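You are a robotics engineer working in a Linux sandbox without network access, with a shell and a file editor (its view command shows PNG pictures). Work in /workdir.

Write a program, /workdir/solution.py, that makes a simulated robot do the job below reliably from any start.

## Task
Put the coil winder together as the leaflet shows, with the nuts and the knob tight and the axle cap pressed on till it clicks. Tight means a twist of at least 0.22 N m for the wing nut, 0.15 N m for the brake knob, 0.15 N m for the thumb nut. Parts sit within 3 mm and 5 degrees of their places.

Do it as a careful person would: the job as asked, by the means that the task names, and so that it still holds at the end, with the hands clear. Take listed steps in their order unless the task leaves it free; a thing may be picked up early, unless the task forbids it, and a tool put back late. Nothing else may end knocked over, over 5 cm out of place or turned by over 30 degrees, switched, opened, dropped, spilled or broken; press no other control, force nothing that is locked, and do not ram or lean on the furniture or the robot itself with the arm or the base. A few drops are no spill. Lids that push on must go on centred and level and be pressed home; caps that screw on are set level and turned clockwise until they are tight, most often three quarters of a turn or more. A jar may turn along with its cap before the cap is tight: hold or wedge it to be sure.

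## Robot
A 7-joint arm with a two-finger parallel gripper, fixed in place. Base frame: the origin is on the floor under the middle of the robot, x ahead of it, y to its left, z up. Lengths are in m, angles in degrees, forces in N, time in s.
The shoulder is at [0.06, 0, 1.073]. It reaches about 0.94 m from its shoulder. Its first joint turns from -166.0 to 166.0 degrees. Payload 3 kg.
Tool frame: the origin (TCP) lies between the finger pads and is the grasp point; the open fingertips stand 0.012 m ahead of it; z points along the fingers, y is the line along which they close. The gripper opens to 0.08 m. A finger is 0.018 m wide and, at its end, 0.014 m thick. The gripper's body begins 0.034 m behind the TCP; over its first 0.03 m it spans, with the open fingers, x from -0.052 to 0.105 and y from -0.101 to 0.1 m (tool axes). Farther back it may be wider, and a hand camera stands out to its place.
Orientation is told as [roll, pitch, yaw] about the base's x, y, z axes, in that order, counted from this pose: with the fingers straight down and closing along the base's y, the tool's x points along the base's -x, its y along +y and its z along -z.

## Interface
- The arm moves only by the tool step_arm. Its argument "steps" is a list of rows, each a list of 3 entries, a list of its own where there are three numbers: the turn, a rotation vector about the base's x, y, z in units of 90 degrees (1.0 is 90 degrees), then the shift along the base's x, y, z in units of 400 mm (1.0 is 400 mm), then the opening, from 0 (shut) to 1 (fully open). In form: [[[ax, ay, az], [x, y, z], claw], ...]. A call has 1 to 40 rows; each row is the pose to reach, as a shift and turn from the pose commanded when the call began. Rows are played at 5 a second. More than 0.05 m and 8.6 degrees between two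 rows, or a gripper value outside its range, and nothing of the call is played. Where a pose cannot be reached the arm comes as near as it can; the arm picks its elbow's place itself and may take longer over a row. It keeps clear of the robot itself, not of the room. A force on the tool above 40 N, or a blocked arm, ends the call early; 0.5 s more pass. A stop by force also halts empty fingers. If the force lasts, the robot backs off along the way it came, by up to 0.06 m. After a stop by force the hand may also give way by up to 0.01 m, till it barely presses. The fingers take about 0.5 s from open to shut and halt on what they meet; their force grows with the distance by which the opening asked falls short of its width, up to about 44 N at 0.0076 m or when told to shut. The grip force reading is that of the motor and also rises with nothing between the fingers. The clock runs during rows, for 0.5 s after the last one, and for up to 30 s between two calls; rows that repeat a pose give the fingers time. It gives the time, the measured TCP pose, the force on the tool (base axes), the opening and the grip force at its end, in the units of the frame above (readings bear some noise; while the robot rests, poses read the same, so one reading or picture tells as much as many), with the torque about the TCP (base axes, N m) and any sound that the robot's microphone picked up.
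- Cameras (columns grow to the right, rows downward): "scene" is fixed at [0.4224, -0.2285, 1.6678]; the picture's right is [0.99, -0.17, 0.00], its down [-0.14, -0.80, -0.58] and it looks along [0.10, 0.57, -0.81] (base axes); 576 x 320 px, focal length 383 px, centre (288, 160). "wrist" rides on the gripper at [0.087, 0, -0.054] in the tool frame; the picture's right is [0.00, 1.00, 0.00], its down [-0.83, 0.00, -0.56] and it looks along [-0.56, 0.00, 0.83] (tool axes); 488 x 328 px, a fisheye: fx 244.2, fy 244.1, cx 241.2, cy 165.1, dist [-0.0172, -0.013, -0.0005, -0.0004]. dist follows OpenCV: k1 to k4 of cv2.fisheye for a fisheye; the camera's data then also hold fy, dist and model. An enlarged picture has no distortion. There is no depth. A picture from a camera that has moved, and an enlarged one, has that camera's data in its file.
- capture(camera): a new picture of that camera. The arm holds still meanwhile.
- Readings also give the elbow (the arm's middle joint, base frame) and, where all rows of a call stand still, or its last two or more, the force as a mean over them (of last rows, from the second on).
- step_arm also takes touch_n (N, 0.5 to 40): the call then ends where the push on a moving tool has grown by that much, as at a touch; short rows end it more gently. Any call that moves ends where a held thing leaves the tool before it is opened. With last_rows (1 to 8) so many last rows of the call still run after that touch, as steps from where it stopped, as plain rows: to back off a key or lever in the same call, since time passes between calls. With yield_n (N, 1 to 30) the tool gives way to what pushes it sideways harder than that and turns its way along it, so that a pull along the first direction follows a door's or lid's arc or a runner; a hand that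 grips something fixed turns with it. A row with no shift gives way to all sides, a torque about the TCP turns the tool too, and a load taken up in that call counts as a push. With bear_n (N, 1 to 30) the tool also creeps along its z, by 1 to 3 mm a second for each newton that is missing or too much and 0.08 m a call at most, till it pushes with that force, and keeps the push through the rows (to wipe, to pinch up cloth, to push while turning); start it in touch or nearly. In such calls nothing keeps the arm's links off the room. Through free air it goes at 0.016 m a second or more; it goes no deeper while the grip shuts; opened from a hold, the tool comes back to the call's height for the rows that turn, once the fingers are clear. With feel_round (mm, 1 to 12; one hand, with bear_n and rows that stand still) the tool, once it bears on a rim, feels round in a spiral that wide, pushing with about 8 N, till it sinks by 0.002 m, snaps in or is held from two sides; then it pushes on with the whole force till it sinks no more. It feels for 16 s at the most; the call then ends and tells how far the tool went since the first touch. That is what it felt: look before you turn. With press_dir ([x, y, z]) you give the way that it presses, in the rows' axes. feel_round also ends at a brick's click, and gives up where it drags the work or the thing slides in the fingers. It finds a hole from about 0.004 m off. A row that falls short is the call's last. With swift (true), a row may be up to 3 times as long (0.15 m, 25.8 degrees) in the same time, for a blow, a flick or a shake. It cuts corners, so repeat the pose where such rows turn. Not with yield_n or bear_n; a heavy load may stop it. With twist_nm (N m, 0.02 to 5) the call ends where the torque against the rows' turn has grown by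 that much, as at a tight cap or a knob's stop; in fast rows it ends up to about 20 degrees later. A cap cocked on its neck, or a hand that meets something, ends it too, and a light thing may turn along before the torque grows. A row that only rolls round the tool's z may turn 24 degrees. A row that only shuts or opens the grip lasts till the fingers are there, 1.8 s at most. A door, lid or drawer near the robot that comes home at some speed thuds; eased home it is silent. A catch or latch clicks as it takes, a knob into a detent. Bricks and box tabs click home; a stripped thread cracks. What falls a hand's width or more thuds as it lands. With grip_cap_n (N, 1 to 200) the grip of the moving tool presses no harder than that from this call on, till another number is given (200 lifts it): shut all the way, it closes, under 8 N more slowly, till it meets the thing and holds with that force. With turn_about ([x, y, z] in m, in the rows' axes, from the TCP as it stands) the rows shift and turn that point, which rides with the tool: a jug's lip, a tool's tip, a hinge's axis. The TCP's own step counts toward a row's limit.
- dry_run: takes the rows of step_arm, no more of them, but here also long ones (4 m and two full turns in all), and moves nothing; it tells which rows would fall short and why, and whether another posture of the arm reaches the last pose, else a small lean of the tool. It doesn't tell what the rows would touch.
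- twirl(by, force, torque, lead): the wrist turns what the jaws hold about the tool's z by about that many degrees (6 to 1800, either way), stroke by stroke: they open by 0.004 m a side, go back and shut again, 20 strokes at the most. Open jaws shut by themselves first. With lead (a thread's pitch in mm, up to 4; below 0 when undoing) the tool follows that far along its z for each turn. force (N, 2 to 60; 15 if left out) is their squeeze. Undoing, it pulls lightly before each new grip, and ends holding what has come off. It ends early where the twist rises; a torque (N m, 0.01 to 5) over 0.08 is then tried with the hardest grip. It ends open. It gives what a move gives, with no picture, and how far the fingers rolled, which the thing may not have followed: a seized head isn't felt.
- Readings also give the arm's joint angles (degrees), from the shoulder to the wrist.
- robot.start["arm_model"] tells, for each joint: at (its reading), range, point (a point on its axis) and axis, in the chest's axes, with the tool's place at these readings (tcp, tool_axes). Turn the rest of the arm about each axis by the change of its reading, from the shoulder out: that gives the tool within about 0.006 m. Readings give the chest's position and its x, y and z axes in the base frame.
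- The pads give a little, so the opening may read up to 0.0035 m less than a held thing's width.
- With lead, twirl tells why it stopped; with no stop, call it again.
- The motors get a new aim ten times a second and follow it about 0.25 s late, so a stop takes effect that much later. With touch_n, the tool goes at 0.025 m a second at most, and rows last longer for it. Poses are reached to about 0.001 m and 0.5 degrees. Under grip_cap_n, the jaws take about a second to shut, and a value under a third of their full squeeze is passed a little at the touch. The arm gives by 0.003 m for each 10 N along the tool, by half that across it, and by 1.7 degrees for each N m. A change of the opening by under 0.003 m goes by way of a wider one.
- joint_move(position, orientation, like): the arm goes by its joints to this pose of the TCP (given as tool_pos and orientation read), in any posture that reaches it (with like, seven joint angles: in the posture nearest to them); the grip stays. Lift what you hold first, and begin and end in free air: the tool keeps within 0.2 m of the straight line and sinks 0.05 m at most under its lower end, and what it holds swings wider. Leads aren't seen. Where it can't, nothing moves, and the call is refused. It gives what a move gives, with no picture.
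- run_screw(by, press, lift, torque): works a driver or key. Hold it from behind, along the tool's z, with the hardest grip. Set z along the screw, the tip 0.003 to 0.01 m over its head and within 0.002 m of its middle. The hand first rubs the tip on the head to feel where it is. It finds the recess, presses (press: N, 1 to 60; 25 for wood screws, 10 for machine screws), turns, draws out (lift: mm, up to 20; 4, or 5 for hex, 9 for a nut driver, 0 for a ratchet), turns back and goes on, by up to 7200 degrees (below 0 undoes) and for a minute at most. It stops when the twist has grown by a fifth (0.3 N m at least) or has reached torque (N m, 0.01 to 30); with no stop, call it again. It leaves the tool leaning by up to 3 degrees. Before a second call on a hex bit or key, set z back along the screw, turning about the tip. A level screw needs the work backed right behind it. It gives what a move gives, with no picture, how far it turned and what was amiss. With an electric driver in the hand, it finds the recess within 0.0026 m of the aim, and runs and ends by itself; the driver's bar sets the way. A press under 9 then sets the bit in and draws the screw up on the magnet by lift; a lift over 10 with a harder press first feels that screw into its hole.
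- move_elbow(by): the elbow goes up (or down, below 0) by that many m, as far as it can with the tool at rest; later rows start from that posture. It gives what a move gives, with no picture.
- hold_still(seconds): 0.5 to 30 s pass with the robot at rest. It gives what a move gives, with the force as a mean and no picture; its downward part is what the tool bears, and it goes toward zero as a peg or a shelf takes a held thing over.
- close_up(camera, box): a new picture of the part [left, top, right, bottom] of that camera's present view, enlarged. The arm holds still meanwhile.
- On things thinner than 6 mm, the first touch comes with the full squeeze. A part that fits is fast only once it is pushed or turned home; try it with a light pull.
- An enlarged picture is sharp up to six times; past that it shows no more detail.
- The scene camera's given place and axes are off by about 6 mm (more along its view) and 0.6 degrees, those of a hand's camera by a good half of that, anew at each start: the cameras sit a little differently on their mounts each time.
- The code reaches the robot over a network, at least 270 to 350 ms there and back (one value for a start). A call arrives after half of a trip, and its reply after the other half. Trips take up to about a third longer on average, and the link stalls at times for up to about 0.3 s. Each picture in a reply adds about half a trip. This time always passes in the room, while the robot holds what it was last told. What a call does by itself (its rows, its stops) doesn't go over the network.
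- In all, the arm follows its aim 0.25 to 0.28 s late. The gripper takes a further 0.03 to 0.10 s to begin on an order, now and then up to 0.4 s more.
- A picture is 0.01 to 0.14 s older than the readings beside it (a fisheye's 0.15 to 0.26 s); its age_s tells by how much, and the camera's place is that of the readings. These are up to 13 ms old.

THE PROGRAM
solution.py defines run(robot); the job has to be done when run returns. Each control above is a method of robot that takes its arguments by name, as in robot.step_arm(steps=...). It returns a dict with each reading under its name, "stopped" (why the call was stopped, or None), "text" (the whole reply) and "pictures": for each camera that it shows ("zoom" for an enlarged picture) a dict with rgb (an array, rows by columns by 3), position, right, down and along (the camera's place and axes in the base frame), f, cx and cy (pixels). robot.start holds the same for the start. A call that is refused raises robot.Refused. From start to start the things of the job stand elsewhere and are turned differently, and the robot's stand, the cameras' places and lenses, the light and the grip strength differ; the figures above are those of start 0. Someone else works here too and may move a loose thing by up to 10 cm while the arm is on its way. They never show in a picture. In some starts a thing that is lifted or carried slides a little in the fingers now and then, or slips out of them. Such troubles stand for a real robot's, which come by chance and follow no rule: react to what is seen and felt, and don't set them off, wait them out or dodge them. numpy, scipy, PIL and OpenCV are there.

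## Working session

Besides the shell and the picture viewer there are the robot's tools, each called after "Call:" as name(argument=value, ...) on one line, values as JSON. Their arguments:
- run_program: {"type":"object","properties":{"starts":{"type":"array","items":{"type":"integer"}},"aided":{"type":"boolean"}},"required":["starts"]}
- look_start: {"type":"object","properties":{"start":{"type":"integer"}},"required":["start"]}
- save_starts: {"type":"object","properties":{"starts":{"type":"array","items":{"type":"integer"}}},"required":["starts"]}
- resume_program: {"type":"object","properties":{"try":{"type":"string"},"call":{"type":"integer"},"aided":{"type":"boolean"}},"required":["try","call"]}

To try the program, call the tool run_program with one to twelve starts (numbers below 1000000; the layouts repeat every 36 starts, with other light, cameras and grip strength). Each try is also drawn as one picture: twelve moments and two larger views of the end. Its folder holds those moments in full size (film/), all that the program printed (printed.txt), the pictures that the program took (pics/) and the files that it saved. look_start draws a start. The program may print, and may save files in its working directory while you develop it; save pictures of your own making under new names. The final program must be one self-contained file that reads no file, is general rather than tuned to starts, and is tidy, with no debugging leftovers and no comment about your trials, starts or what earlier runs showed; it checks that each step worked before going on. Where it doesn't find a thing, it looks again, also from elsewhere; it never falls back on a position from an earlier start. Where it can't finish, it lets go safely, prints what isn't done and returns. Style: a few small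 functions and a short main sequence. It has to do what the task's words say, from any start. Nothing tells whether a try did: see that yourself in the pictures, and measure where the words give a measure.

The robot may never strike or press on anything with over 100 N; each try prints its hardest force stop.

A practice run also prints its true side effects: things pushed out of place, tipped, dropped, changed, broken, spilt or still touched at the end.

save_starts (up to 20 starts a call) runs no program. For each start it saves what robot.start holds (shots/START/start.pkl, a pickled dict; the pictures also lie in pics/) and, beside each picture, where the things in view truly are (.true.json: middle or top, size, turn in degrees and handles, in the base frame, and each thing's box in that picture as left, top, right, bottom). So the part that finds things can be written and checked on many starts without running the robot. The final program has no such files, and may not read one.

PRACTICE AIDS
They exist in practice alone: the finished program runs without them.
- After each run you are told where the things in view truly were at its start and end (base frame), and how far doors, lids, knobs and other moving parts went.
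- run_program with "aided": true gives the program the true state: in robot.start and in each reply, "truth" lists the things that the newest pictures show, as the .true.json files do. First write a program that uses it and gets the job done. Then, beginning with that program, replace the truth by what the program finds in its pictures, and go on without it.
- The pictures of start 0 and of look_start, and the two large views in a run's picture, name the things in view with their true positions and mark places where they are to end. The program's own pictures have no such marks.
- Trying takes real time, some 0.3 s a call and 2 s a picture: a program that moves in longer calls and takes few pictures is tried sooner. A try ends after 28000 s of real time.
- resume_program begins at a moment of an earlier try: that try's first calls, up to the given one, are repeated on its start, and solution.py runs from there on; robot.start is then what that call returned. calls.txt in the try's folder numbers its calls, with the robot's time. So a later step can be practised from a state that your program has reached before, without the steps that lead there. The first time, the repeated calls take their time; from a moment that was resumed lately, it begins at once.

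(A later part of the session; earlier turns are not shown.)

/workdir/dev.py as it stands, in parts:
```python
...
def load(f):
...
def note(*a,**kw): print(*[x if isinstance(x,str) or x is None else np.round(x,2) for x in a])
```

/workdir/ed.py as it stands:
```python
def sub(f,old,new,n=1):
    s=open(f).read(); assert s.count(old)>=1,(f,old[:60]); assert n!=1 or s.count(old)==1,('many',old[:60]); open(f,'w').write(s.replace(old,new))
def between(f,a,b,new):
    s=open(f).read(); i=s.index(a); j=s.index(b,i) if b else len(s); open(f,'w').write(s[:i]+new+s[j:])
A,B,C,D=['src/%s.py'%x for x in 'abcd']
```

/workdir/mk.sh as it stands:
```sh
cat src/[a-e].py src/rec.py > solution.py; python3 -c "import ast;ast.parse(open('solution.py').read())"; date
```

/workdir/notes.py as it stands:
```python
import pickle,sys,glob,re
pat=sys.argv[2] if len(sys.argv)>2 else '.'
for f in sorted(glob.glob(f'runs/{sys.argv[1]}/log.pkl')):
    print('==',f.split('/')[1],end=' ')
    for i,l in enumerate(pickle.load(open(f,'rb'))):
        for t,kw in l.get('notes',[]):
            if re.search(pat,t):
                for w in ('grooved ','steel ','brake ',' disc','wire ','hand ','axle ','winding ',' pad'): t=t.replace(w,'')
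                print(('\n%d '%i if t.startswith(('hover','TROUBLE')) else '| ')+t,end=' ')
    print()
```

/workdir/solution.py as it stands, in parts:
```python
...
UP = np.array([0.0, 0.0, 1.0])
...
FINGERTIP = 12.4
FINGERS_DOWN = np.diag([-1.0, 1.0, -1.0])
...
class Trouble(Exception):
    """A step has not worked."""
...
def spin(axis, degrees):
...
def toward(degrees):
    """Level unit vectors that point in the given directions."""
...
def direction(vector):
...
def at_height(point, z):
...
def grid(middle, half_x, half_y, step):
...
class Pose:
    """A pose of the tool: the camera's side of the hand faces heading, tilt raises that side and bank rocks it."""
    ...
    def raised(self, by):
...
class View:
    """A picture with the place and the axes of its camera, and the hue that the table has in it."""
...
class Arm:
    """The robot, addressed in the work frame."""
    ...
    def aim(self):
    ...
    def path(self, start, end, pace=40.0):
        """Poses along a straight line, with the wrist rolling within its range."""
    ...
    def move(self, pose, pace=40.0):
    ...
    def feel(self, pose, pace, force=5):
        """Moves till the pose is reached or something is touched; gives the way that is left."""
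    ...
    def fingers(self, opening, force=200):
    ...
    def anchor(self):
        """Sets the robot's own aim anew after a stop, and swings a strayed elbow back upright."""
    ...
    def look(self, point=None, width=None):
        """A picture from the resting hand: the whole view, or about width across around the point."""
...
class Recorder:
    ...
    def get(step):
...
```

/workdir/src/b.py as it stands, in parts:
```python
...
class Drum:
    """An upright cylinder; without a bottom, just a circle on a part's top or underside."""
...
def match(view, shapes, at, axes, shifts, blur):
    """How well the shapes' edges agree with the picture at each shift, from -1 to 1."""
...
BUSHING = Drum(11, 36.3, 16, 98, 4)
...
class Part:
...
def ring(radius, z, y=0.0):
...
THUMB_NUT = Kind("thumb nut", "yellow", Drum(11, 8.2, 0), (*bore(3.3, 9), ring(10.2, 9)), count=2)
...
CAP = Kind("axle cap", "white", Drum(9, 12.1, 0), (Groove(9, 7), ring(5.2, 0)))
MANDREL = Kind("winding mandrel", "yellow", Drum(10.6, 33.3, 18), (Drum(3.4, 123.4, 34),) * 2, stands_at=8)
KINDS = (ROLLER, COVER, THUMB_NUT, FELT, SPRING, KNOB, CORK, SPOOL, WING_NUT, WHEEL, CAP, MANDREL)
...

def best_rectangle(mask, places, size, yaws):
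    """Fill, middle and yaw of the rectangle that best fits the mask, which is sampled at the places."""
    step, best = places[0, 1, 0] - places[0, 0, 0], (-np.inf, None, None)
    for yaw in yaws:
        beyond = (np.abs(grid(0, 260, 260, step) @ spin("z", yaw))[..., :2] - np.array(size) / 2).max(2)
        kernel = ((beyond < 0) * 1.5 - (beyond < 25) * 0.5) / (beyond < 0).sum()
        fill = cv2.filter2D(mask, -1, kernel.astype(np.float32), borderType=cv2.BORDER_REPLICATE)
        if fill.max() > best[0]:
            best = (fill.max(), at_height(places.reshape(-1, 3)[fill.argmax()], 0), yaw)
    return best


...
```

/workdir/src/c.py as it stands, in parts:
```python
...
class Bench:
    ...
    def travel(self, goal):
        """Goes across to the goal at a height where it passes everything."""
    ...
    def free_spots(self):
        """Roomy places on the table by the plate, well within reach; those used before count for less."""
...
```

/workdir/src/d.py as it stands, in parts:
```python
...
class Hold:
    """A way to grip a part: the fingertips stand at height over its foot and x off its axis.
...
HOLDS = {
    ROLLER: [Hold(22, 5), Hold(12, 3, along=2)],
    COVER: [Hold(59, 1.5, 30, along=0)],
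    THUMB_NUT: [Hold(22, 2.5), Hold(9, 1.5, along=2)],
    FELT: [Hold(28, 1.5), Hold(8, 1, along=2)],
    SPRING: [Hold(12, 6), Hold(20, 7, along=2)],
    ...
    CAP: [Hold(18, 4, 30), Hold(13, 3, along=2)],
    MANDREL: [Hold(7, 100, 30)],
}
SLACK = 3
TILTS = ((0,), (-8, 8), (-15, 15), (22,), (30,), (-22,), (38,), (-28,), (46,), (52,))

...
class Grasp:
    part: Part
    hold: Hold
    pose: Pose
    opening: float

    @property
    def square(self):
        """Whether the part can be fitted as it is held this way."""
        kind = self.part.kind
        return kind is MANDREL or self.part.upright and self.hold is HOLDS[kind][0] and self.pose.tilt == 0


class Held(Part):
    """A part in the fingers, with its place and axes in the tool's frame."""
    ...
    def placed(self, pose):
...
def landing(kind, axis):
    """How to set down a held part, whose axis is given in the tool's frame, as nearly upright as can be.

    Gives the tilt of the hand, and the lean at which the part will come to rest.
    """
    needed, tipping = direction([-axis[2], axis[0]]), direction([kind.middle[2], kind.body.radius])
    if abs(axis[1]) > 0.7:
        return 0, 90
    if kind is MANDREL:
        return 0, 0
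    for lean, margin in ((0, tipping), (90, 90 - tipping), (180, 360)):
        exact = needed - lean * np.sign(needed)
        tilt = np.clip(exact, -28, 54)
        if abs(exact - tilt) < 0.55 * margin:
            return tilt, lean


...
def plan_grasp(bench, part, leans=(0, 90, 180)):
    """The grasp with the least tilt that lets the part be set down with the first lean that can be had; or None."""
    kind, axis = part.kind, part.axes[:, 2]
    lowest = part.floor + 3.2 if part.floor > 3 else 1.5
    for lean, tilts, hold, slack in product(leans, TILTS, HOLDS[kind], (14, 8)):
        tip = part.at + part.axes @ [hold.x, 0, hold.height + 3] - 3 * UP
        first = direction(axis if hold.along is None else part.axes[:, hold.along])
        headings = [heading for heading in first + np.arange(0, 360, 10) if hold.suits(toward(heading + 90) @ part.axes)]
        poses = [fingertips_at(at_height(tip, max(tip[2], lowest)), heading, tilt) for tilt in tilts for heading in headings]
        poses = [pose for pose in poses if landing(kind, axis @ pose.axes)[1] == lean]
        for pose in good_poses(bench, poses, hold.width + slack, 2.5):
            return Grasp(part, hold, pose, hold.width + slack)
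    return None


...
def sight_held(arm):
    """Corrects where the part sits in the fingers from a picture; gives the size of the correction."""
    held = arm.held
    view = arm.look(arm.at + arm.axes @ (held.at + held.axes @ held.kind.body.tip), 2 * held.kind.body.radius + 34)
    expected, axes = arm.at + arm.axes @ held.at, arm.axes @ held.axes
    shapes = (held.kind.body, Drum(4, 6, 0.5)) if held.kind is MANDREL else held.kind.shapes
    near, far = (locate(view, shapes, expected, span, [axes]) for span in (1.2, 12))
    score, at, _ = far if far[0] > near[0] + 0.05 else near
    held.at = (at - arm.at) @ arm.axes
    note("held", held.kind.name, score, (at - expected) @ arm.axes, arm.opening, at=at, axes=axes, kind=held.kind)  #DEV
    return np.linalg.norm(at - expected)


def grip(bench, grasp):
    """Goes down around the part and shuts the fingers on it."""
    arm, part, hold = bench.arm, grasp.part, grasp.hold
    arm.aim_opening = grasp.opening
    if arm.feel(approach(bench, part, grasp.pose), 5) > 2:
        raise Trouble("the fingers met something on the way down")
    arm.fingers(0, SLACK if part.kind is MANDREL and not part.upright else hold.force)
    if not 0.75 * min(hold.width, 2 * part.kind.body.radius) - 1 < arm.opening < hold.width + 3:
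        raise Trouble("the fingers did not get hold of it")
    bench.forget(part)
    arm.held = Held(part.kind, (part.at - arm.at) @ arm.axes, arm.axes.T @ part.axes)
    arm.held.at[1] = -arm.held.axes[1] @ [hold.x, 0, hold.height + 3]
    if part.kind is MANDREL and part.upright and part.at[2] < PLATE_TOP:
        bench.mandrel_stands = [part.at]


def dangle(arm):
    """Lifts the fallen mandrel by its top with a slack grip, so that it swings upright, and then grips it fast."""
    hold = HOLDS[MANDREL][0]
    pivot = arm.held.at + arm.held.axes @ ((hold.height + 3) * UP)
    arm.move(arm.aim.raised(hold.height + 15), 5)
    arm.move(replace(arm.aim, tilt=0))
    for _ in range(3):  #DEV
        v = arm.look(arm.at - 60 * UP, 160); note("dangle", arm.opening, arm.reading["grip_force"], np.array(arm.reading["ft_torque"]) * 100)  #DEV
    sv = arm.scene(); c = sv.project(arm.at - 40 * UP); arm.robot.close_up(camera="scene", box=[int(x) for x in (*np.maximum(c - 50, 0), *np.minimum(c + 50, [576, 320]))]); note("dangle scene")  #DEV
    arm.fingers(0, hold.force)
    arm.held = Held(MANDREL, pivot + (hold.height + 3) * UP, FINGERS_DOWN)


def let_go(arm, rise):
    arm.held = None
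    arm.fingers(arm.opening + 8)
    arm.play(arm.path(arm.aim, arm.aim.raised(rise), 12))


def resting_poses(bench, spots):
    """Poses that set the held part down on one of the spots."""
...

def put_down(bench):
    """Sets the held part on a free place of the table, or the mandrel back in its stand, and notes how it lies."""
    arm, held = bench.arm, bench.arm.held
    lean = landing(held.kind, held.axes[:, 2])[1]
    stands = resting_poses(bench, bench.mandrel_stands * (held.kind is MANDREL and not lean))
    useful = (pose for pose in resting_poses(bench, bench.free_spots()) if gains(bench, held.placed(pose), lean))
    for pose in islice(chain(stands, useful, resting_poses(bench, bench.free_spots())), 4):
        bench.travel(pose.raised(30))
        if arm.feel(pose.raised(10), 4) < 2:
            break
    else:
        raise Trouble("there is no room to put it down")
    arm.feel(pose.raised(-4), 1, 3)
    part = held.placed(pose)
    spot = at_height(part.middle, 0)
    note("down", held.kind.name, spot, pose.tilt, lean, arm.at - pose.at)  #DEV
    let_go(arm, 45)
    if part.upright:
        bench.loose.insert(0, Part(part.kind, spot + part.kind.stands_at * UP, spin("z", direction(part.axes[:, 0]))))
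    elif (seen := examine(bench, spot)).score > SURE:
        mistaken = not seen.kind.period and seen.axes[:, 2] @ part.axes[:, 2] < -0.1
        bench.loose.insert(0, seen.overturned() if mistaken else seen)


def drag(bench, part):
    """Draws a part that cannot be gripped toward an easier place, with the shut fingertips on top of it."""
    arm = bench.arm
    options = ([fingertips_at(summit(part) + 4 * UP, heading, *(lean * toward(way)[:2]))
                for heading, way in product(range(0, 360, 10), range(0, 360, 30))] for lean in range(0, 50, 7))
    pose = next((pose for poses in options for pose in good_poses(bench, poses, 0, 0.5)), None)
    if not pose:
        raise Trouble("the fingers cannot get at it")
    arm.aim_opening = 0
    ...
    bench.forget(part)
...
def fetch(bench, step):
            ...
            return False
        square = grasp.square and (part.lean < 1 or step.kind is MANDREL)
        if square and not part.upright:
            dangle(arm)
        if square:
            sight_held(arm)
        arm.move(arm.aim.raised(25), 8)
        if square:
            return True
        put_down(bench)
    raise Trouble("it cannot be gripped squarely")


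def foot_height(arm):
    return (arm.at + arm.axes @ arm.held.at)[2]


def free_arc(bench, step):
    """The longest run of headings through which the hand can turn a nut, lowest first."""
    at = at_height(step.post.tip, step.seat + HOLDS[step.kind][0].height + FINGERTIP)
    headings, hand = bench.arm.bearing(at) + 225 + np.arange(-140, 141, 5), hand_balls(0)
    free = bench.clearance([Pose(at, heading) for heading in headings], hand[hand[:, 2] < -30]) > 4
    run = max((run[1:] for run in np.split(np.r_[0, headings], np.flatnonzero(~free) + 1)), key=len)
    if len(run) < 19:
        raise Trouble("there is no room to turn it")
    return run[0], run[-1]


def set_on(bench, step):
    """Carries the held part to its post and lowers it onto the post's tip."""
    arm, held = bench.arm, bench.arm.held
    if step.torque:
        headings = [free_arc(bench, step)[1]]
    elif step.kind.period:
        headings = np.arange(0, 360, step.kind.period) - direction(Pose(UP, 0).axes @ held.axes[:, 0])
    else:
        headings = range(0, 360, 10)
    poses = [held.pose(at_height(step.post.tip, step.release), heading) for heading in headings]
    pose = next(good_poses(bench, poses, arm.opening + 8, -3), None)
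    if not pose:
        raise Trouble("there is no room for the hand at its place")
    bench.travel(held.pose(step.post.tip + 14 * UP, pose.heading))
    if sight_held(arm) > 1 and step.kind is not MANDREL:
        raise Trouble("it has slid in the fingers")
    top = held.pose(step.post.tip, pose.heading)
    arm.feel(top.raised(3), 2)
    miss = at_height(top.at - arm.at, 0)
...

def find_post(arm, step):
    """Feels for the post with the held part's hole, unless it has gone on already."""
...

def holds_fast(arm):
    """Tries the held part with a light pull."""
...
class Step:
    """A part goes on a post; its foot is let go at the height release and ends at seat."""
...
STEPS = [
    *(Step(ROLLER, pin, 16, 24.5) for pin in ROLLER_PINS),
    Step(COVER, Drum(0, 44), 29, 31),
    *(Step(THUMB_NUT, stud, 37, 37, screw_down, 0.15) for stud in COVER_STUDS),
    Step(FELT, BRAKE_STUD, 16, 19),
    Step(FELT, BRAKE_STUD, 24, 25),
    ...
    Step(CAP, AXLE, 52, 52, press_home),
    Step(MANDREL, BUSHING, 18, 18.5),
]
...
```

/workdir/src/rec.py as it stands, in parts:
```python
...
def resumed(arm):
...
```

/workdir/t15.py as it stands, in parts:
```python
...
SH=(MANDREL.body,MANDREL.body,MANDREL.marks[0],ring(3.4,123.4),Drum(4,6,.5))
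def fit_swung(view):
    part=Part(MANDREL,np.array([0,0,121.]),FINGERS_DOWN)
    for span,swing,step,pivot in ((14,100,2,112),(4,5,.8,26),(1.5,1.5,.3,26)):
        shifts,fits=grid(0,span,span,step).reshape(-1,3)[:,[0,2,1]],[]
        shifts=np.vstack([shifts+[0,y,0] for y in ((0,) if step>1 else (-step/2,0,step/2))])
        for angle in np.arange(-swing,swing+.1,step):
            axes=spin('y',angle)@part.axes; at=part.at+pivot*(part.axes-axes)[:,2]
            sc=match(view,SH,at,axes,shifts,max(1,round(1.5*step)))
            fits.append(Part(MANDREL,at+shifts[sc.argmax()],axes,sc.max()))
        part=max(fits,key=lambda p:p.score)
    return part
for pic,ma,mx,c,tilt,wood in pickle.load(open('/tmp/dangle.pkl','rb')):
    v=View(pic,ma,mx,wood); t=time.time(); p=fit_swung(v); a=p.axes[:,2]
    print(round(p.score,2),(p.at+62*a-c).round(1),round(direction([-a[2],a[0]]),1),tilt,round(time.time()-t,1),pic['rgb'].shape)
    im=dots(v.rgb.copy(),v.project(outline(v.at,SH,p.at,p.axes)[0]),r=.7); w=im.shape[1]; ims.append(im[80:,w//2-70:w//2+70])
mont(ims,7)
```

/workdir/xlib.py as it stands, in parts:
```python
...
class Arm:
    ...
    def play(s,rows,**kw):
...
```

```bash
cd /workdir; cat > /tmp/e.py <<'E'
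from ed import *
sub(B,'Drum(10.6, 33.3, 18), (Drum(3.4, 123.4, 34),) * 2','Drum(10.35, 33.3, 18.5), (Drum(3.27, 123.6, 34),) * 2')
sub(B,'''def best_rectangle(''','''def fit_swung(view):
    """The mandrel as it may have swung and slid between the pads, from a view in the tool's frame."""
    part, shapes = Part(MANDREL, 121 * UP, FINGERS_DOWN), (*MANDREL.shapes, MANDREL.body, ring(2.65, 124))
    for span, swing, step, pivot in ((18, 140, 2, 112), (4, 5, 0.8, 26), (1.5, 1.5, 0.3, 26)):
        shifts = np.vstack([np.vstack(grid(y * UP, span, span, step))[:, [0, 2, 1]] for y in (-0.3, 0, 0.3)])
        fits = []
        for axes in spin("y", np.arange(-swing, swing + 0.1, step)[:, None]) @ part.axes:
            at = part.at + pivot * (part.axes - axes)[:, 2]
            scores = match(view, shapes, at, axes, shifts, max(1, round(1.5 * step)))
            fits.append(Part(MANDREL, at + shifts[scores.argmax()], axes, scores.max()))
        part = max(fits, key=lambda fit: fit.score)
    return part


def best_rectangle(''')
sub(D,"MANDREL: [Hold(7, 100, 30)],","MANDREL: [Hold(7, 100, 30), Hold(7, 88, 30), Hold(7, 45, 30), Hold(21, 23, 30)],")
sub(D,"SLACK = 3\n","")
sub(D,"SLACK if part.kind is MANDREL and not part.upright else hold.force","hold.force")
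sub(D,'''    opening: float

''','''    opening: float
    lean: int

''')
sub(D,'''        return kind is MANDREL or self.part.upright and self.hold is HOLDS[kind][0] and self.pose.tilt == 0
''','''        if kind is MANDREL:
            return self.lean == 0
        return self.part.upright and self.hold is HOLDS[kind][0] and self.pose.tilt == 0
''')
sub(D,'''    if kind is MANDREL:
        return 0, 0
''','')
sub(D,'''        poses = [pose for pose in poses if landing(kind, axis @ pose.axes)[1] == lean]
''','''        swings_upright = kind is MANDREL and hold.height > 80
        poses = [pose for pose in poses if lean == (0 if swings_upright else landing(kind, axis @ pose.axes)[1])]
''')
sub(D,"Grasp(part, hold, pose, hold.width + slack)","Grasp(part, hold, pose, hold.width + slack, lean)")
sub(D,"Drum(4, 6, 0.5)","Drum(3.25, 6, 0.5)")
between(D,"def dangle(arm):","def let_go(arm","")
sub(D,'''def drag(bench, part):''','''def foot_height(arm):
    return (arm.at + arm.axes @ arm.held.at)[2]


def hang(bench):
    """Lifts the mandrel by its top, with a grip so slack that it swings upright, and sees how it then hangs."""
    arm = bench.arm
    for slack, rise in ((2, 118), (1.5, 10), (1, 10)):
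        arm.fingers(0, slack if arm.held.placed(arm.aim).lean > 25 else 30)
        arm.move(arm.aim.raised(rise), 5)
        arm.fingers(0, 30)
        seen = fit_swung(View(arm.look(arm.at + 50 * arm.axes[:, 2], 150).picture, arm.mount_at, arm.mount_axes))
        arm.held = Held(MANDREL, seen.at, seen.axes)
        note("swung", seen.score, seen.at, direction([-seen.axes[2, 2], seen.axes[0, 2]]), at=arm.at + arm.axes @ seen.at, axes=arm.axes @ seen.axes, kind=MANDREL)  #DEV
        if landing(MANDREL, seen.axes[:, 2])[1] == 0:
            return
    raise Trouble("it does not swing upright")


def gauge(bench):
    """Touches the table with the held part's foot, which tells how far from the camera it is."""
    arm = bench.arm
    pose = next(resting_poses(bench, bench.free_spots()), None)
    if not pose:
        raise Trouble("there is no room to gauge it")
    bench.travel(pose.raised(20))
    arm.feel(pose.raised(-8), 1, 2)
    ray = arm.held.at - arm.mount_at
    note("gauge", foot_height(arm), pose.tilt)  #DEV
    arm.held.at = arm.held.at - ray * foot_height(arm) / (arm.axes @ ray)[2]


def drag(bench, part):''')
sub(D,'''def foot_height(arm):
    return (arm.at + arm.axes @ arm.held.at)[2]


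def free_arc''','''def free_arc''')
between(D,'''        square = grasp.square and (part.lean < 1''','''        put_down(bench)
    raise Trouble("it cannot be gripped''','''        square = grasp.square and (part.lean < 1 or step.kind is MANDREL)
        if square and part.lean < 1:
            sight_held(arm)
        elif square:
            hang(bench)
            gauge(bench)
        arm.move(arm.aim.raised(25), 8)
        if square:
            return True
''')
between(D,"def find_post(arm, step):","def holds_fast",'''def lower(arm, step):
    """Slides the held part down, first feeling for the post if it rests on the tip; gives how far it has gone on."""
    for search in ({}, {"feel_round": 4}):
        if foot_height(arm) > step.post.top - 2.5:
            arm.play([arm.aim] * 3, bear_n=8, press_dir=[0, 0, -1], grip_cap_n=200, **search)
            note("felt", len(search), step.post.top - foot_height(arm), arm.at + arm.axes @ arm.held.at - step.post.tip, (arm.reading["stopped"] or "")[18:50])  #DEV
    for short, pace in ((4, 4), (0, 1.5), (0, 1)):
        way = foot_height(arm) - step.release - short
        if way > 1.2 and foot_height(arm) < step.post.top - 2.5:
            arm.feel(arm.aim.raised(-way), pace)
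    note("left", foot_height(arm) - step.release)  #DEV
    return step.post.top - foot_height(arm)


def slide_down(bench, step):
    if lower(bench.arm, step) < 2.5:
        raise Trouble("it does not go on")


def stand_in(bench, step):
    """Lowers the mandrel into its bushing; where it sticks, its place in the fingers is measured anew."""
    for tries_left in (2, 1, 0):
        if lower(bench.arm, step) > 13:
            return
        if tries_left:
            hang(bench)
            gauge(bench)
            set_on(bench, step)
    raise Trouble("it does not go in")


''')
sub(D,"Step(MANDREL, BUSHING, 18, 18.5),","Step(MANDREL, BUSHING, 18, 18.5, stand_in),")
E
python3 -c "import sys;sys.path.insert(0,'.');exec(open('/tmp/e.py').read())"; cat > /tmp/a.py <<'E'
exec(open('dev.py').read())
for pic,ma,mx,c,tilt,wood in pickle.load(open('/tmp/dangle.pkl','rb')):
    v=View(pic,ma,mx); t=time.time(); p=fit_swung(v); a=p.axes[:,2]
    print(round(p.score,2),(p.at+62*a-c).round(1),round(direction([-a[2],a[0]]),1),tilt,round(time.time()-t,1),landing(MANDREL,a))
E
python3 /tmp/a.py; python3 notes.py '02[18]_start*' 'held mand|^aim|^depth|^left' | grep -o -E "held mandrel 0.[2-9][^|]*\| aim[^|]*\| depth[^|]*\| left[^|]*$"; python3 notes.py '028_start[13]' 'TROUBLE|stray|down|drag|fallen|GOT|DONE|pull|twist' | cut -c1-260;  python3 notes.py '028_start36' 'TROUBLE|stray|down|drag|fallen|GOT|DONE|pull|twist' | cut -c1-260
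```

```text
0.51 [ 1.4 -0.7 -1.4] -13.6 16 1.7 (np.float64(-13.599999999999998), 0)
0.51 [ 0.6  0.  -0.6] 10.5 10 1.7 (np.float64(10.499999999999998), 0)
0.54 [-1.   0.3  1.6] 22.2 22 1.6 (np.float64(22.2), 0)
0.58 [-0.7  0.3  1.1] 14.2 14 1.6 (np.float64(14.200000000000001), 0)
0.57 [-1.  -0.3  0.2] 12.5 12 1.7 (np.float64(12.5), 0)
0.5 [ 2.3 -0.2 -1.9] -11.7 15 1.6 (np.float64(-11.700000000000001), 0)
0.44 [ 1.3  0.3 -0.6] -13.2 15 1.6 (np.float64(-13.2), 0)
0.3 [-14.5  -0.4  18.6] -69.4 94 1.6 (np.float64(20.60000000000001), 90)
0.34 [-11.4   0.4  12.1] -69.9 93 1.6 (np.float64(20.099999999999994), 90)
0.43 [ 2.8 -0.1 -2.7] -9.3 12 1.6 (np.float64(-9.299999999999999), 0)
0.47 [ 1.4  0.2 -0. ] 0.9 1 1.6 (np.float64(0.9000000000000007), 0)
0.43 [-0.3  0.1  1.1] -0.8 1 1.6 (np.float64(-0.7999999999999988), 0)
0.48 [ 2.   0.2 -1.6] -2.9 5 1.4 (np.float64(-2.8999999999999995), 0)
0.55 [ 0.4 -0.1 -0.5] 13.1 13 1.4 (np.float64(13.100000000000001), 0)
== 028_start1 | down knob [-300. 40. 0.] 7.8 0 [-0.5 0.9 0.1] | down knob [ 220. -120. 0.] -0.1 180 [ 0.1 0. -0.7] | stray knob 0.74 [ 220.4 -119.6 0. ] 0.0 [ 220. -120. 0.] 90:0.35 
163 TROUBLE made flip knob 
167 hover fallen knob 180.0 -28 | down knob [ 280. -130. 0.] 54.0 90 [-0.3 0.1 -0.1] | stray knob 0.67 [ 274.1 -127.5 13.8] 90.0 [ 280. -130. 0.] 0:0.38 
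198 hover fallen knob 165.31 0 | down knob [ 340. -130. 0.] 54.0 0 [-0.9 -0.4 0.5] | stray knob 0.8 [ 335.5 -128.5 0. ] 0.0 [ 340. -130. 0.] | GOT knob | down knob [ 250. -190. 0.] 0.0 0 [-0. -0.7 -0.1] | DONE felt 
284 TROUBLE felt the fingers did not get hold of it [-322.4 -218.3 13.6] | stray felt 1.01 [-330.5 -153.3 0. ] 0.0 [-332.8 -151.4 0. ] 
333 TROUBLE felt it slipped out of the fingers [-330.7 -153.7 38.6] | stray felt 0.99 [-331.2 -153.6 0. ] 0.0 [-333.1 -151. 0. ] | DONE felt | DONE spring 
445 TROUBLE knob it slipped out of the fingers [ 201.8 -162.5 87.4] | stray knob 0.77 [ 239.5 -184.8 0. ] 0.0 [ 242.5 -182.6 0. ] 90:0.35 
482 TROUBLE knob it slipped out of the fingers [ 28.3 -59.5 87.4] | stray knob 0.81 [ 69.1 -88.4 0. ] 0.0 [ 71. -86.9 0. ] | pull 1.4 
529 TROUBLE knob its thread does not catch this way up [-75. 0.4 68.3] | down knob [ 100. -130. 0.] 0.0 180 [ 0.7 -0.4 -0.4] | stray knob 0.83 [ 101.1 -129.6 0. ] 0.0 [ 100. -130. 0.] 
558 hover fallen knob 270.0 -28 
559 TROUBLE knob the fingers met something on the way down [ 102.4 -129.4 44.1] | stray knob 0.83 [ 100.8 -129.7 0. ] 0.0 [ 103.4 -129.7 0. ] | pull -0.2 
605 TROUBLE knob its thread does not catch this way up [-73.9 -0.6 71.9] | down knob [ 160. -130. 0.] 0.0 180 [-0.7 1. -0.9] | stray knob 0.81 [ 158.5 -128.5 0. ] 0.0 [ 160. -130. 0.] 
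635 hover fallen knob 270.0 -28 | down knob [ 160. -190. 0.] 54.0 90 [-0.7 0.5 -0.9] | stray knob 0.71 [ 151.4 -183.5 13.8] 90.0 [ 160. -190. 0.] 0:0.36 
702 hover fallen knob 359.26 0 | down knob [ 220. -180. 0.] 54.0 0 [-0.2 0.2 0.2] | stray knob 0.78 [ 220. -178.1 0. ] 0.0 [ 220. -180. 0.] 90:0.33 | pull 8.6 | twist 9 0.21 0.25 0.31 0.26 | DONE knob 
== 028_start36 | down thumb nut [-200. -130. 0.] -0.1 180 [-0.6 0.3 -0.9] | stray thumb nut 0.93 [-201.9 -130.4 0. ] 0.0 [-200. -130. 0.] 
140 TROUBLE made flip thumb nut 
144 hover fallen thumb nut 260.0 -28 | down thumb nut [-250. -170. 0.] 54.0 90 [-0.4 -0.1 -0.6] | stray thumb nut 0.77 [-249.7 -163.8 11. ] 90.0 [-250. -170. 0.] 0:0.38 
178 hover fallen thumb nut 253.94 0 | down thumb nut [-310. -180. 0.] 54.0 0 [ 0.1 -0.2 -0.1] | stray thumb nut 0.89 [-304.7 -179.6 0. ] 0.0 [-310. -180. 0.] | GOT thumb nut | down thumb nut [ 220. -200. 0.] -0.1 0 [0.5 0.3 0.3] | DONE roller cover | pull 0.3 
278 TROUBLE thumb nut its thread does not catch this way up [ 0.7 -34.3 54.2] | down thumb nut [-190. -130. 0.] 0.0 180 [-0.2 0.5 -1. ] | stray thumb nut 0.93 [-190.4 -129.2 0. ] 0.0 [-190. -130. 0.] 
308 hover fallen thumb nut 190.0 -28 
317 TROUBLE thumb nut it slipped out of the fingers [-228.6 -166.7 46. ] | stray thumb nut 0.92 [-220.5 -161.6 0. ] 0.0 [-220.9 -159.7 0. ] | pull 8.7 | twist 30 0.1 0.07 0.12 0.2 | twist 30 0.03 0.15 0.25 0.2 | DONE thumb nut 
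```

```bash
cd /workdir; cat > tw.py <<'E'
import pickle,glob,sys,numpy as np
for f in sorted(glob.glob(f'runs/{sys.argv[1]}/log.pkl')):
    L=pickle.load(open(f,'rb')); out=[]; G=[]; N=[l['r']['ft_torque'][2] for l in L if l['name']=='hold_still']
    for i,l in enumerate(L):
        for t,kw in l.get('notes',[]):
            if t.startswith('twist'):
                n=int(t.split()[1]); T=[x['r']['ft_torque'][2] for x in L[i-n+1:i+1]]; G.append(l['r']['grip_force']); out.append(f"{n}:{t.split()[-1]}/{max(T+[0]):.2f}")
                if len(sys.argv)>2 and n>20: print('   ',*[int(round(100*x)) for x in T])
    if out: print(f[5:17],'grip',round(np.median(G)),'noise',np.round([np.mean(N),np.std(N)],3),*out)
E
python3 tw.py '028_start*'; python3 tw.py '028_start36' 1
```

```text
028_start1/l grip 40 noise [-0.002  0.019] 9:0.26/0.31
028_start14/ grip 22 noise [0.001 0.019] 30:0.16/0.20 30:0.15/0.17 30:0.15/0.20 30:0.16/0.17 30:0.17/0.21 30:0.16/0.19 30:0.16/0.17 30:0.15/0.20 30:0.14/0.17 30:0.18/0.19 30:0.26/0.29 12:0.37/0.43
028_start36/ grip 26 noise [-0.003  0.019] 30:0.2/0.21 30:0.2/0.26
028_start44/ grip 25 noise [0.001 0.019] 30:0.21/0.22 30:0.22/0.26 30:0.21/0.24 30:0.21/0.26 10:0.28/0.35 14:0.38/0.45
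028_start5/l grip 30 noise [-0.     0.019] 8:0.25/0.27 30:0.22/0.24 30:0.22/0.28 11:0.25/0.28 7:0.37/0.50
028_start6/l grip 34 noise [0.002 0.021] 14:0.24/0.33 30:0.27/0.30 9:0.23/0.28 4:0.31/0.37 22:0.34/0.37
028_start8/l grip 30 noise [0.001 0.023] 30:0.24/0.26 30:0.23/0.27 6:0.24/0.30 12:0.34/0.40
028_start9/l grip 24 noise [0.   0.02] 30:0.2/0.23 30:0.19/0.22 30:0.18/0.20 30:0.2/0.30 30:0.21/0.23 30:0.19/0.25 30:0.15/0.18 30:0.2/0.23 12:0.29/0.36 13:0.36/0.50
    5 5 21 21 19 20 20 3 8 9 2 2 8 19 14 19 8 9 3 9 1 -7 10 13 18 21 11 10 7 12
    19 11 4 0 5 3 1 10 18 21 17 7 11 8 3 5 -4 2 19 26 15 9 13 11 4 1 -1 3 15 25
028_start36/ grip 26 noise [-0.003  0.019] 30:0.2/0.21 30:0.2/0.26
```

```bash
cd /workdir; python3 tw.py '028_start14' 1; python3 tw.py '0[12][0-7]_start*' | cut -c1-22 | awk '{print $3}' | sort -n | tr '\n' ' '; python3 notes.py 028_start14 'stop|twist|pull'; cat res.py; grep -n "" runs/028_start14/calls.txt | sed -n 1,3p
```

```text
    -6 1 5 4 8 9 13 10 15 11 15 8 5 10 1 6 -2 1 13 14 15 20 10 8 9 2 1 2 7 15
    16 13 12 8 5 1 -3 -3 4 12 17 17 6 12 6 7 -2 0 3 13 11 11 17 11 11 8 -1 3 -7 9
    20 13 12 14 6 6 -4 -1 7 12 15 14 13 10 6 7 1 0 3 10 19 11 14 14 -2 6 5 -5 2 5
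    10 13 7 4 3 5 0 -5 3 17 16 14 11 8 13 3 3 -7 7 9 16 2 17 6 12 6 3 -4 1 13
    16 18 11 10 13 6 6 3 3 10 17 21 14 10 9 5 3 2 3 6 20 19 8 13 10 5 3 1 5 9
    12 12 13 7 10 3 8 7 3 -1 4 13 19 13 15 10 -3 8 4 3 -5 9 15 19 15 6 8 7 2 -5
    14 9 14 6 6 -5 1 6 10 15 17 16 7 9 3 4 -2 2 8 14 13 16 12 10 6 5 2 -7 11 10
    -7 8 17 13 12 20 14 9 10 5 2 -6 -1 3 11 16 18 10 9 14 5 6 1 3 10 14 16 10 9 12
    9 8 11 14 14 11 14 12 2 9 3 4 -3 -3 9 13 15 13 10 8 8 7 0 2 4 10 11 17 10 6
    3 10 6 13 19 19 16 6 4 13 -2 3 3 0 12 16 19 9 11 9 7 2 -1 0 12 9 16 13 12 10
    16 24 16 20 29 19 29 20 20 10 16 10 0 9 3 10 25 23 19 16 22 14 11 3 2 10 22 21 18 17
028_start14/ grip 22 noise [0.001 0.019] 30:0.16/0.20 30:0.15/0.17 30:0.15/0.20 30:0.16/0.17 30:0.17/0.21 30:0.16/0.19 30:0.16/0.17 30:0.15/0.20 30:0.14/0.17 30:0.18/0.19 30:0.26/0.29 12:0.37/0.43
== 028_start14 | pull 8.1 | stop 2084.11 | twist 30 0.02 0.07 0.15 0.16 | stop 2177.32 | twist 30 0.03 -0.07 0.09 0.15 | stop 2272.44 | twist 30 -0.05 0.02 0.05 0.15 | stop 2369.05 | twist 30 -0.04 0.01 0.13 0.16 | stop 2465.06 | twist 30 0.01 0.05 0.09 0.17 | pull 7.4 | stop 2061.47 | twist 30 0.07 0.02 -0.05 0.16 | stop 2174.13 | twist 30 -0.07 0.11 0.1 0.16 | stop 2267.0 | twist 30 0.1 0.09 0.12 0.15 | stop 2358.86 | twist 30 0.17 0.1 0.06 0.14 | stop 2451.13 | twist 30 0.13 0.12 0.1 0.18 | pull 7.3 | stop 2066.16 | twist 30 0.21 0.18 0.17 0.26 | pull 5.9 | stop 1948.96 | twist 12 0.29 0.4 0.43 0.37 
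# python3 res.py TRY STEP_INDEX [N] : builds a solution.py that resumes there
import pickle,sys,os
L=pickle.load(open(f'runs/{sys.argv[1]}/log.pkl','rb'))
i,s=[(i,l['snap']) for i,l in enumerate(L) if 'snap' in l and l['snap']['left']==18-int(sys.argv[2])][0]
s['n']=int(sys.argv[3]) if len(sys.argv)>3 else 99
os.system('sh mk.sh'); open('solution.py','a').write(f'\nRESUME={s!r}\nexplore=resumed\n'+(open(sys.argv[4]).read() if len(sys.argv)>4 else '')); print('log index',i,L[i]['name'],L[i-1]['r'].get('time'))
1:1 0.2 s capture
2:2 1.7 s hold_still
3:3 2.0 s captureTraceback (most recent call last):
  File "/workdir/tw.py", line 3, in <module>
    L=pickle.load(open(f,'rb')); out=[]; G=[]; N=[l['r']['ft_torque'][2] for l in L if l['name']=='hold_still']
                                                                                       ~^^^^^^^^
KeyError: 'name'
```

```bash
cd /workdir; cat > /tmp/x1.py <<'E'
def _job(robot):
    arm=Arm(robot); bench=resumed(arm); step=STEPS[6]
    bench.fitted=[p for p in bench.fitted if p.kind is not THUMB_NUT]
    low,high=free_arc(bench,step); print(low,high)
    def place(h=2.5,off=0,bank=0):
        arm.fingers(34); arm.move(arm.aim.raised(15),10); arm.anchor()
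        p=Pose(at_height(step.post.tip,37+h+FINGERTIP+.7)+off*toward(high),high,0,bank)
        arm.move(p.raised(15)); arm.feel(p,3); arm.fingers(0); return p
    def ser(name,off=0,n=24,side=0,**kw):
        p=place(off=off,**kw); T=[];F=[]
        for k in range(1,n+1):
            h=high-3*k; arm.play([replace(p,at=at_height(step.post.tip,p.at[2])+off*toward(h)+side*toward(h+90),heading=h)]); T.append(int(round(100*arm.reading['ft_torque'][2]))); F.append(np.linalg.norm(arm.reading['contact_force']))
        print(name,*T,'F',round(max(F)),'o',round(arm.opening,1),arm.reading['grip_force'])
    def probe(name,per,deg,ts):
        out=[]
        for t in ts:
            p=place(); t0=arm.reading['ft_torque'][2]
            ok=arm.play([replace(p,heading=high-a) for a in np.arange(per,deg+.1,per)],twist_nm=t)
            out.append(f"{t}:{'-' if ok else round(high-arm.aim.heading)%360}({t0},{arm.reading['ft_torque'][2]}){arm.reading.get('heard') or ''}")
            if ok: break
        print(name,*out)
    probe('slow',2,76,(.15,.18,.21,.25,.3,.4))
    probe('mid',8,100,(.15,.18,.21,.25,.3,.4))
    probe('fast',22,135,(.15,.18,.21,.25,.3,.4))
    ser('base'); ser('deep',h=0); ser('shallow',h=5); ser('off12',off=12); ser('off14',off=14); ser('side',side=2.5); ser('bank',bank=8,h=3.5)
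    arm.fingers(34); arm.move(arm.aim.raised(15),10); arm.fingers(12)
    p=Pose(at_height(step.post.tip,46+FINGERTIP),high); arm.move(p.raised(6)); arm.feel(p.raised(-3),1,3)
    for t in (.1,.15,.2,.25):
        ok=arm.play([arm.aim]*4+[replace(arm.aim,heading=arm.aim.heading-a) for a in range(3,31,3)],bear_n=28,twist_nm=t); print('top',t,arm.reading['contact_force'],arm.reading['ft_torque'][2],(arm.reading['stopped'] or '')[:70])
    arm.move(arm.aim.raised(20),10); place(); arm.fingers(34)
    r=robot.twirl(by=90,torque=.25,force=40,lead=1); print(r['text'][-300:],r['stopped'])
E
python3 res.py 028_start14 7 1 /tmp/x1.py
```

```text
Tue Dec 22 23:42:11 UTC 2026
log index 488 close_up 714.0
```

Call:
resume_program(try="028_start14", call=488, aided=true)

```text
start 14: the program ran to its end; ended at 961 s after 167 calls; force stops 0; side effects: cw nut0 is still touched; picture: runs/029_start14/film.png
truly, at the start (base frame, m): cork disc middle [0.617, 0.145, 0.744], turned -67.0 degrees; wire spool middle [0.053, 0.706, 0.765], turned 27.0 degrees; felt pad middle [0.208, 0.471, 0.744], turned -72.0 degrees; felt pad middle [0.658, 0.338, 0.744], turned -142.0 degrees; steel spring middle [0.268, 0.772, 0.75], turned -20.0 degrees; grooved roller middle [0.196, 0.569, 0.746], turned -153.0 degrees; grooved roller middle [0.148, 0.384, 0.746], turned 2.0 degrees; grooved roller middle [0.616, 0.266, 0.746], turned 49.0 degrees; grooved roller middle [0.595, 0.053, 0.746], turned -170.0 degrees; grooved roller middle [0.396, 0.587, 0.746], turned -20.0 degrees; roller cover middle [0.478, 0.151, 0.744], turned 153.0 degrees; hand wheel middle [0.417, 0.213, 0.762], turned 46.0 degrees; winding mandrel middle [0.171, 0.669, 0.81], turned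 -76.0 degrees; wing nut middle [0.165, 0.441, 0.75], turned -63.0 degrees; brake knob middle [0.259, 0.341, 0.746], turned 154.0 degrees; thumb nut middle [0.249, 0.615, 0.744], turned 170.0 degrees
truly, at the end (base frame, m): cork disc middle [0.617, 0.145, 0.744], turned -67.0 degrees; felt pad middle [0.208, 0.471, 0.744], turned -72.0 degrees; felt pad middle [0.658, 0.338, 0.744], turned -142.0 degrees; grooved roller middle [0.428, 0.404, 0.762], turned 97.0 degrees; grooved roller middle [0.424, 0.379, 0.762], turned 112.0 degrees; grooved roller middle [0.382, 0.422, 0.762], turned 169.0 degrees; roller cover middle [0.41, 0.408, 0.773], turned 135.0 degrees; hand wheel middle [0.417, 0.213, 0.762], turned 46.0 degrees; wing nut middle [0.165, 0.441, 0.75], turned -63.0 degrees; brake knob middle [0.259, 0.341, 0.746], turned 154.0 degrees; thumb nut middle [0.386, 0.383, 0.782], turned 30.0 degrees; thumb nut middle [0.224, 0.385, 0.744], turned -62.0 degrees; axle cap middle [0.095, 0.511, 0.747], turned -19.0 degrees; coil winder leaflet middle [0.564, 0.616, 0.873], turned -45.0 degrees
179.591992962228 459.591992962228
slow 0.15:9(-0.05,-0.04) 0.18:10(0.0,-0.07) 0.21:10(-0.05,-0.03) 0.25:-(0.02,0.15)
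mid 0.15:9(-0.04,0.05) 0.18:12(0.04,0.1) 0.21:13(0.02,0.15) 0.25:-(-0.02,0.0)
fast 0.15:13(-0.06,0.19) 0.18:-(0.0,0.14)
base 1 -6 9 18 19 6 9 7 6 2 1 3 9 12 14 14 14 4 7 4 2 1 9 9 F 6 o 21.1 22.0
deep -4 -13 10 16 17 13 12 -1 8 5 2 -5 10 18 15 6 11 10 9 2 5 2 7 19 F 3 o 21.5 21.6
shallow -3 -3 2 6 17 21 15 3 6 5 -8 -2 9 16 16 10 6 5 5 11 -2 -1 7 16 F 4 o 21.4 21.9
Traceback (most recent call last):
  File "solution.py", line 1560, in run
    try: _job(REC)
         ~~~~^^^^^
  File "solution.py", line 1612, in _job
    ser('base'); ser('deep',h=0); ser('shallow',h=5); ser('off12',off=12); ser('off14',off=14); ser('side',side=2.5); ser('bank',bank=8,h=3.5)
                                                      ~~~^^^^^^^^^^^^^^^^
  File "solution.py", line 1599, in ser
    h=high-3*k; arm.play([replace(p,at=at_height(step.post.tip,p.at[2])+off*toward(h)+side*toward(h+90),heading=h)]); T.append(int(round(100*arm.reading['ft_torque'][2]))); F.append(np.linalg.norm(arm.reading['contact_force']))
                ~~~~~~~~^^^^^^^^^^^^^^^^^^^^^^^^^^^^^^^^^^^^^^^^^^^^^^^^^^^^^^^^^^^^^^^^^^^^^^^^^^^^^^^^^^^^^^^^^^^^
  File "solution.py", line 220, in play
    raise Trouble("it slipped out of the fingers")
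<run_path>.Trouble: it slipped out of the fingers

## calls 168 sim 960.8 real 282
```

```bash
cd /workdir; python3 - <<'E'
s=open('/tmp/x1.py').read()
import re
s=re.sub(r"    probe\('(slow|mid|fast).*\n","",s)
s=s.replace("ser('base'); ser('deep',h=0); ser('shallow',h=5); ser('off12',off=12); ser('off14',off=14); ser('side',side=2.5); ser('bank',bank=8,h=3.5)","ser('off7',off=7); ser('off9',off=9); ser('side',side=2.5); ser('side4',side=4); ser('bank',bank=8,h=3.5); ser('bank15',bank=15,h=5.5); place()")
open('/tmp/x1.py','w').write(s)
E
python3 res.py 028_start14 7 1 /tmp/x1.py
```

```text
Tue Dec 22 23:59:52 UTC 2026
log index 488 close_up 714.0
```

Call:
resume_program(try="028_start14", call=488, aided=true)

```text
start 14: the program ran to its end; ended at 753 s after 31 calls; force stops 0; side effects: cw nut0 is still touched; picture: runs/030_start14/film.png
truly, at the start (base frame, m): cork disc middle [0.617, 0.145, 0.744], turned -67.0 degrees; wire spool middle [0.053, 0.706, 0.765], turned 27.0 degrees; felt pad middle [0.208, 0.471, 0.744], turned -72.0 degrees; felt pad middle [0.658, 0.338, 0.744], turned -142.0 degrees; steel spring middle [0.268, 0.772, 0.75], turned -20.0 degrees; grooved roller middle [0.196, 0.569, 0.746], turned -153.0 degrees; grooved roller middle [0.148, 0.384, 0.746], turned 2.0 degrees; grooved roller middle [0.616, 0.266, 0.746], turned 49.0 degrees; grooved roller middle [0.595, 0.053, 0.746], turned -170.0 degrees; grooved roller middle [0.396, 0.587, 0.746], turned -20.0 degrees; roller cover middle [0.478, 0.151, 0.744], turned 153.0 degrees; hand wheel middle [0.417, 0.213, 0.762], turned 46.0 degrees; winding mandrel middle [0.171, 0.669, 0.81], turned -76.0 degrees; wing nut middle [0.165, 0.441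, 0.75], turned -63.0 degrees; brake knob middle [0.259, 0.341, 0.746], turned 154.0 degrees; thumb nut middle [0.249, 0.615, 0.744], turned 170.0 degrees
truly, at the end (base frame, m): cork disc middle [0.617, 0.145, 0.744], turned -67.0 degrees; felt pad middle [0.208, 0.471, 0.744], turned -72.0 degrees; felt pad middle [0.658, 0.338, 0.744], turned -142.0 degrees; steel spring middle [0.268, 0.772, 0.75], turned -20.0 degrees; grooved roller middle [0.428, 0.404, 0.762], turned 97.0 degrees; grooved roller middle [0.424, 0.379, 0.762], turned 112.0 degrees; grooved roller middle [0.382, 0.422, 0.762], turned 169.0 degrees; roller cover middle [0.41, 0.408, 0.773], turned 135.0 degrees; hand wheel middle [0.417, 0.213, 0.762], turned 46.0 degrees; wing nut middle [0.165, 0.441, 0.75], turned -63.0 degrees; brake knob middle [0.259, 0.341, 0.746], turned 154.0 degrees; thumb nut middle [0.386, 0.383, 0.782], turned 32.0 degrees; thumb nut middle [0.224, 0.385, 0.744], turned -62.0 degrees; coil winder leaflet middle [0.564, 0.616, 0.873], turned -45.0 degrees
179.591992962228 459.591992962228
Traceback (most recent call last):
  File "solution.py", line 1560, in run
    try: _job(REC)
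         ~~~~^^^^^
  File "solution.py", line 1609, in _job
    ser('off7',off=7); ser('off9',off=9); ser('side',side=2.5); ser('side4',side=4); ser('bank',bank=8,h=3.5); ser('bank15',bank=15,h=5.5); place()
    ~~~^^^^^^^^^^^^^^
  File "solution.py", line 1599, in ser
    h=high-3*k; arm.play([replace(p,at=at_height(step.post.tip,p.at[2])+off*toward(h)+side*toward(h+90),heading=h)]); T.append(int(round(100*arm.reading['ft_torque'][2]))); F.append(np.linalg.norm(arm.reading['contact_force']))
                ~~~~~~~~^^^^^^^^^^^^^^^^^^^^^^^^^^^^^^^^^^^^^^^^^^^^^^^^^^^^^^^^^^^^^^^^^^^^^^^^^^^^^^^^^^^^^^^^^^^^
  File "solution.py", line 220, in play
    raise Trouble("it slipped out of the fingers")
<run_path>.Trouble: it slipped out of the fingers

## calls 32 sim 752.4 real 51
```

```bash
cd /workdir; python3 - <<'E'
import pickle
for r,n in (('029',22),('030',24)):
    L=pickle.load(open(f'runs/{r}_start14/log.pkl','rb'))
    print([(round(100*l['r']['ft_torque'][2]),round(l['r']['opening']*1000,1)) for l in L[-n:]],L[-1]['r']['stopped'])
s=open('/tmp/x1.py').read()
s=s.replace("ser('off7',off=7); ser('off9',off=9); ","").replace("h=high-3*k; arm.play(","h=high-3*k\n            with suppress(Trouble): arm.play(").replace("heading=h)]); T.app","heading=h)])\n            T.app").replace("ser('side',side=2.5)","ser('off12',off=12); ser('side',side=2.5)")
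open('/tmp/x1.py','w').write(s)
E
python3 res.py 028_start14 7 1 /tmp/x1.py
```

```text
[(9, 21.0), (16, 21.0), (16, 21.1), (10, 21.1), (6, 21.2), (5, 21.2), (5, 21.2), (11, 21.2), (-2, 21.5), (-1, 21.5), (7, 21.4), (16, 21.4), (2, 33.9), (-3, 33.9), (-4, 33.9), (1, 33.9), (5, 19.6), (0, 16.8), (-5, 16.2), (-1, 15.1), (2, 0.0), (0, 0.0)] stopped in row 1: the held thing left the tool; the commanded pose is now the measured one
[(-9, 21.1), (0, 21.0), (11, 21.2), (11, 21.1), (18, 21.1), (14, 21.2), (16, 21.5), (17, 21.5), (7, 21.5), (12, 20.7), (11, 20.6), (14, 20.6), (16, 20.6), (-6, 20.2), (2, 20.0), (5, 19.5), (1, 18.9), (10, 18.6), (-8, 17.9), (-9, 16.9), (-6, 16.7), (-4, 15.4), (-1, 15.1), (1, 0.2)] stopped in row 1: the held thing left the tool; the commanded pose is now the measured one
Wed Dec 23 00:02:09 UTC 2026
log index 488 close_up 714.0
```

Call:
resume_program(try="028_start14", call=488, aided=true)

```text
start 14: the program ran to its end; ended at 944 s after 174 calls; force stops 0; side effects: none; picture: runs/031_start14/film.png
truly, at the start (base frame, m): cork disc middle [0.617, 0.145, 0.744], turned -67.0 degrees; wire spool middle [0.053, 0.706, 0.765], turned 27.0 degrees; felt pad middle [0.208, 0.471, 0.744], turned -72.0 degrees; felt pad middle [0.658, 0.338, 0.744], turned -142.0 degrees; steel spring middle [0.268, 0.772, 0.75], turned -20.0 degrees; grooved roller middle [0.196, 0.569, 0.746], turned -153.0 degrees; grooved roller middle [0.148, 0.384, 0.746], turned 2.0 degrees; grooved roller middle [0.616, 0.266, 0.746], turned 49.0 degrees; grooved roller middle [0.595, 0.053, 0.746], turned -170.0 degrees; grooved roller middle [0.396, 0.587, 0.746], turned -20.0 degrees; roller cover middle [0.478, 0.151, 0.744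], turned 153.0 degrees; hand wheel middle [0.417, 0.213, 0.762], turned 46.0 degrees; winding mandrel middle [0.171, 0.669, 0.81], turned -76.0 degrees; wing nut middle [0.165, 0.441, 0.75], turned -63.0 degrees; brake knob middle [0.259, 0.341, 0.746], turned 154.0 degrees; thumb nut middle [0.249, 0.615, 0.744], turned 170.0 degrees
truly, at the end (base frame, m): cork disc middle [0.617, 0.145, 0.744], turned -67.0 degrees; felt pad middle [0.208, 0.471, 0.744], turned -72.0 degrees; felt pad middle [0.658, 0.338, 0.744], turned -142.0 degrees; grooved roller middle [0.428, 0.404, 0.762], turned 97.0 degrees; grooved roller middle [0.424, 0.379, 0.762], turned 112.0 degrees; grooved roller middle [0.382, 0.422, 0.762], turned 169.0 degrees; roller cover middle [0.41, 0.408, 0.773], turned 135.0 degrees; hand wheel middle [0.417, 0.213, 0.762], turned 46.0 degrees; wing nut middle [0.165, 0.441, 0.75], turned -63.0 degrees; brake knob middle [0.259, 0.341, 0.746], turned 154.0 degrees; thumb nut middle [0.386, 0.383, 0.782], turned 29.0 degrees; thumb nut middle [0.224, 0.385, 0.744], turned -62.0 degrees; coil winder leaflet middle [0.564, 0.616, 0.873], turned -45.0 degrees
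179.591992962228 459.591992962228
off12 -2 -1 -4 1 1 1 -2 -4 -3 -6 -6 -3 -2 -1 -1 -2 0 -7 -9 -10 -8 -6 -6 -3 F 29 o 0.1 16.9
side -2 8 10 15 12 14 7 8 3 6 0 7 14 17 15 13 11 4 3 4 -1 6 13 13 F 10 o 21.3 22.2
side4 -4 0 10 21 16 12 16 11 12 2 4 1 9 18 15 12 12 8 8 5 -7 4 10 15 F 14 o 21.5 21.7
bank -2 4 7 9 15 2 15 -4 9 0 1 4 9 13 14 11 4 1 7 1 -1 2 10 11 F 9 o 21.4 21.4
bank15 3 -2 3 3 16 7 10 10 13 12 15 13 19 8 23 19 21 17 20 14 20 17 13 20 F 23 o 0.0 17.2
top 0.1 [0.4, -0.5, 0.8] -0.01 stopped in row 6: the torque grew by the amount asked; the commanded p
top 0.15 [-1.2, -1.1, 2.3] 0.01 stopped in row 6: the torque grew by the amount asked; the commanded p
top 0.2 [-1.3, -2.5, 5.7] 0.01 stopped in row 6: the torque grew by the amount asked; the commanded p
top 0.25 [0.1, -0.9, 2.0] 0.03 stopped in row 7: the torque grew by the amount asked; the commanded p
7, 0.06]
ft_torque: [-0.01, -0.03, -0.01]
opening: 0.0342
grip_force: 0.1
joint angles: [12.7, 28.9, 32.5, 133.5, -36.0, 26.3, -69.6]
elbow: [0.2581, 0.0891, 1.3161]
chest position: [0.0, -0.0001, 1.0728]
chest axes: [[1.0, 0.0, 0.0], [0.0, 1.0, 0.0], [0.0, 0.0, 1.0]]
fingers rolled: 90.0
strokes: 2 None
## calls 175 sim 943.8 real 292
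```

```bash
cd /workdir; cat > /tmp/x1.py <<'E'
def _job(robot):
    arm=Arm(robot); bench=resumed(arm); step=STEPS[6]
    bench.fitted=[p for p in bench.fitted if p.kind is not THUMB_NUT]
    low,high=free_arc(bench,step)
    def yaw():
        arm.look(at_height(step.post.tip,46),50); return [(x['yaw'],x['centre'][2]) for x in REC.log[-1]['r']['truth'] if 'thumb' in x['name']]
    p=Pose(at_height(step.post.tip,46+FINGERTIP),high-60); arm.move(p.raised(40)); arm.fingers(12); print(yaw())
    for t in (.13,.15,.17,.19,.21,.23,.25,.28,.32):
        arm.move(p.raised(6)); arm.feel(p.raised(-3),1,3)
        arm.play([arm.aim]*5,bear_n=28); f=arm.reading['contact_force'][2]; t0=arm.reading['ft_torque'][2]; h=arm.aim.heading
        ok=arm.play([arm.aim]*2+[replace(arm.aim,heading=arm.aim.heading-a) for a in np.arange(.5,19,.5)],bear_n=28,twist_nm=t); print('top',t,f,t0,arm.reading['contact_force'],arm.reading['ft_torque'][2],round(h-arm.aim.heading,1),(arm.reading['stopped'] or '')[:40],arm.reading.get('heard'),end=' ')
        arm.move(arm.aim.raised(40),10); arm.anchor(); arm.move(p.raised(40)); print(yaw())
E
python3 res.py 028_start14 7 1 /tmp/x1.py
```

```text
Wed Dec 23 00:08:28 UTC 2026
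log index 488 close_up 714.0
```

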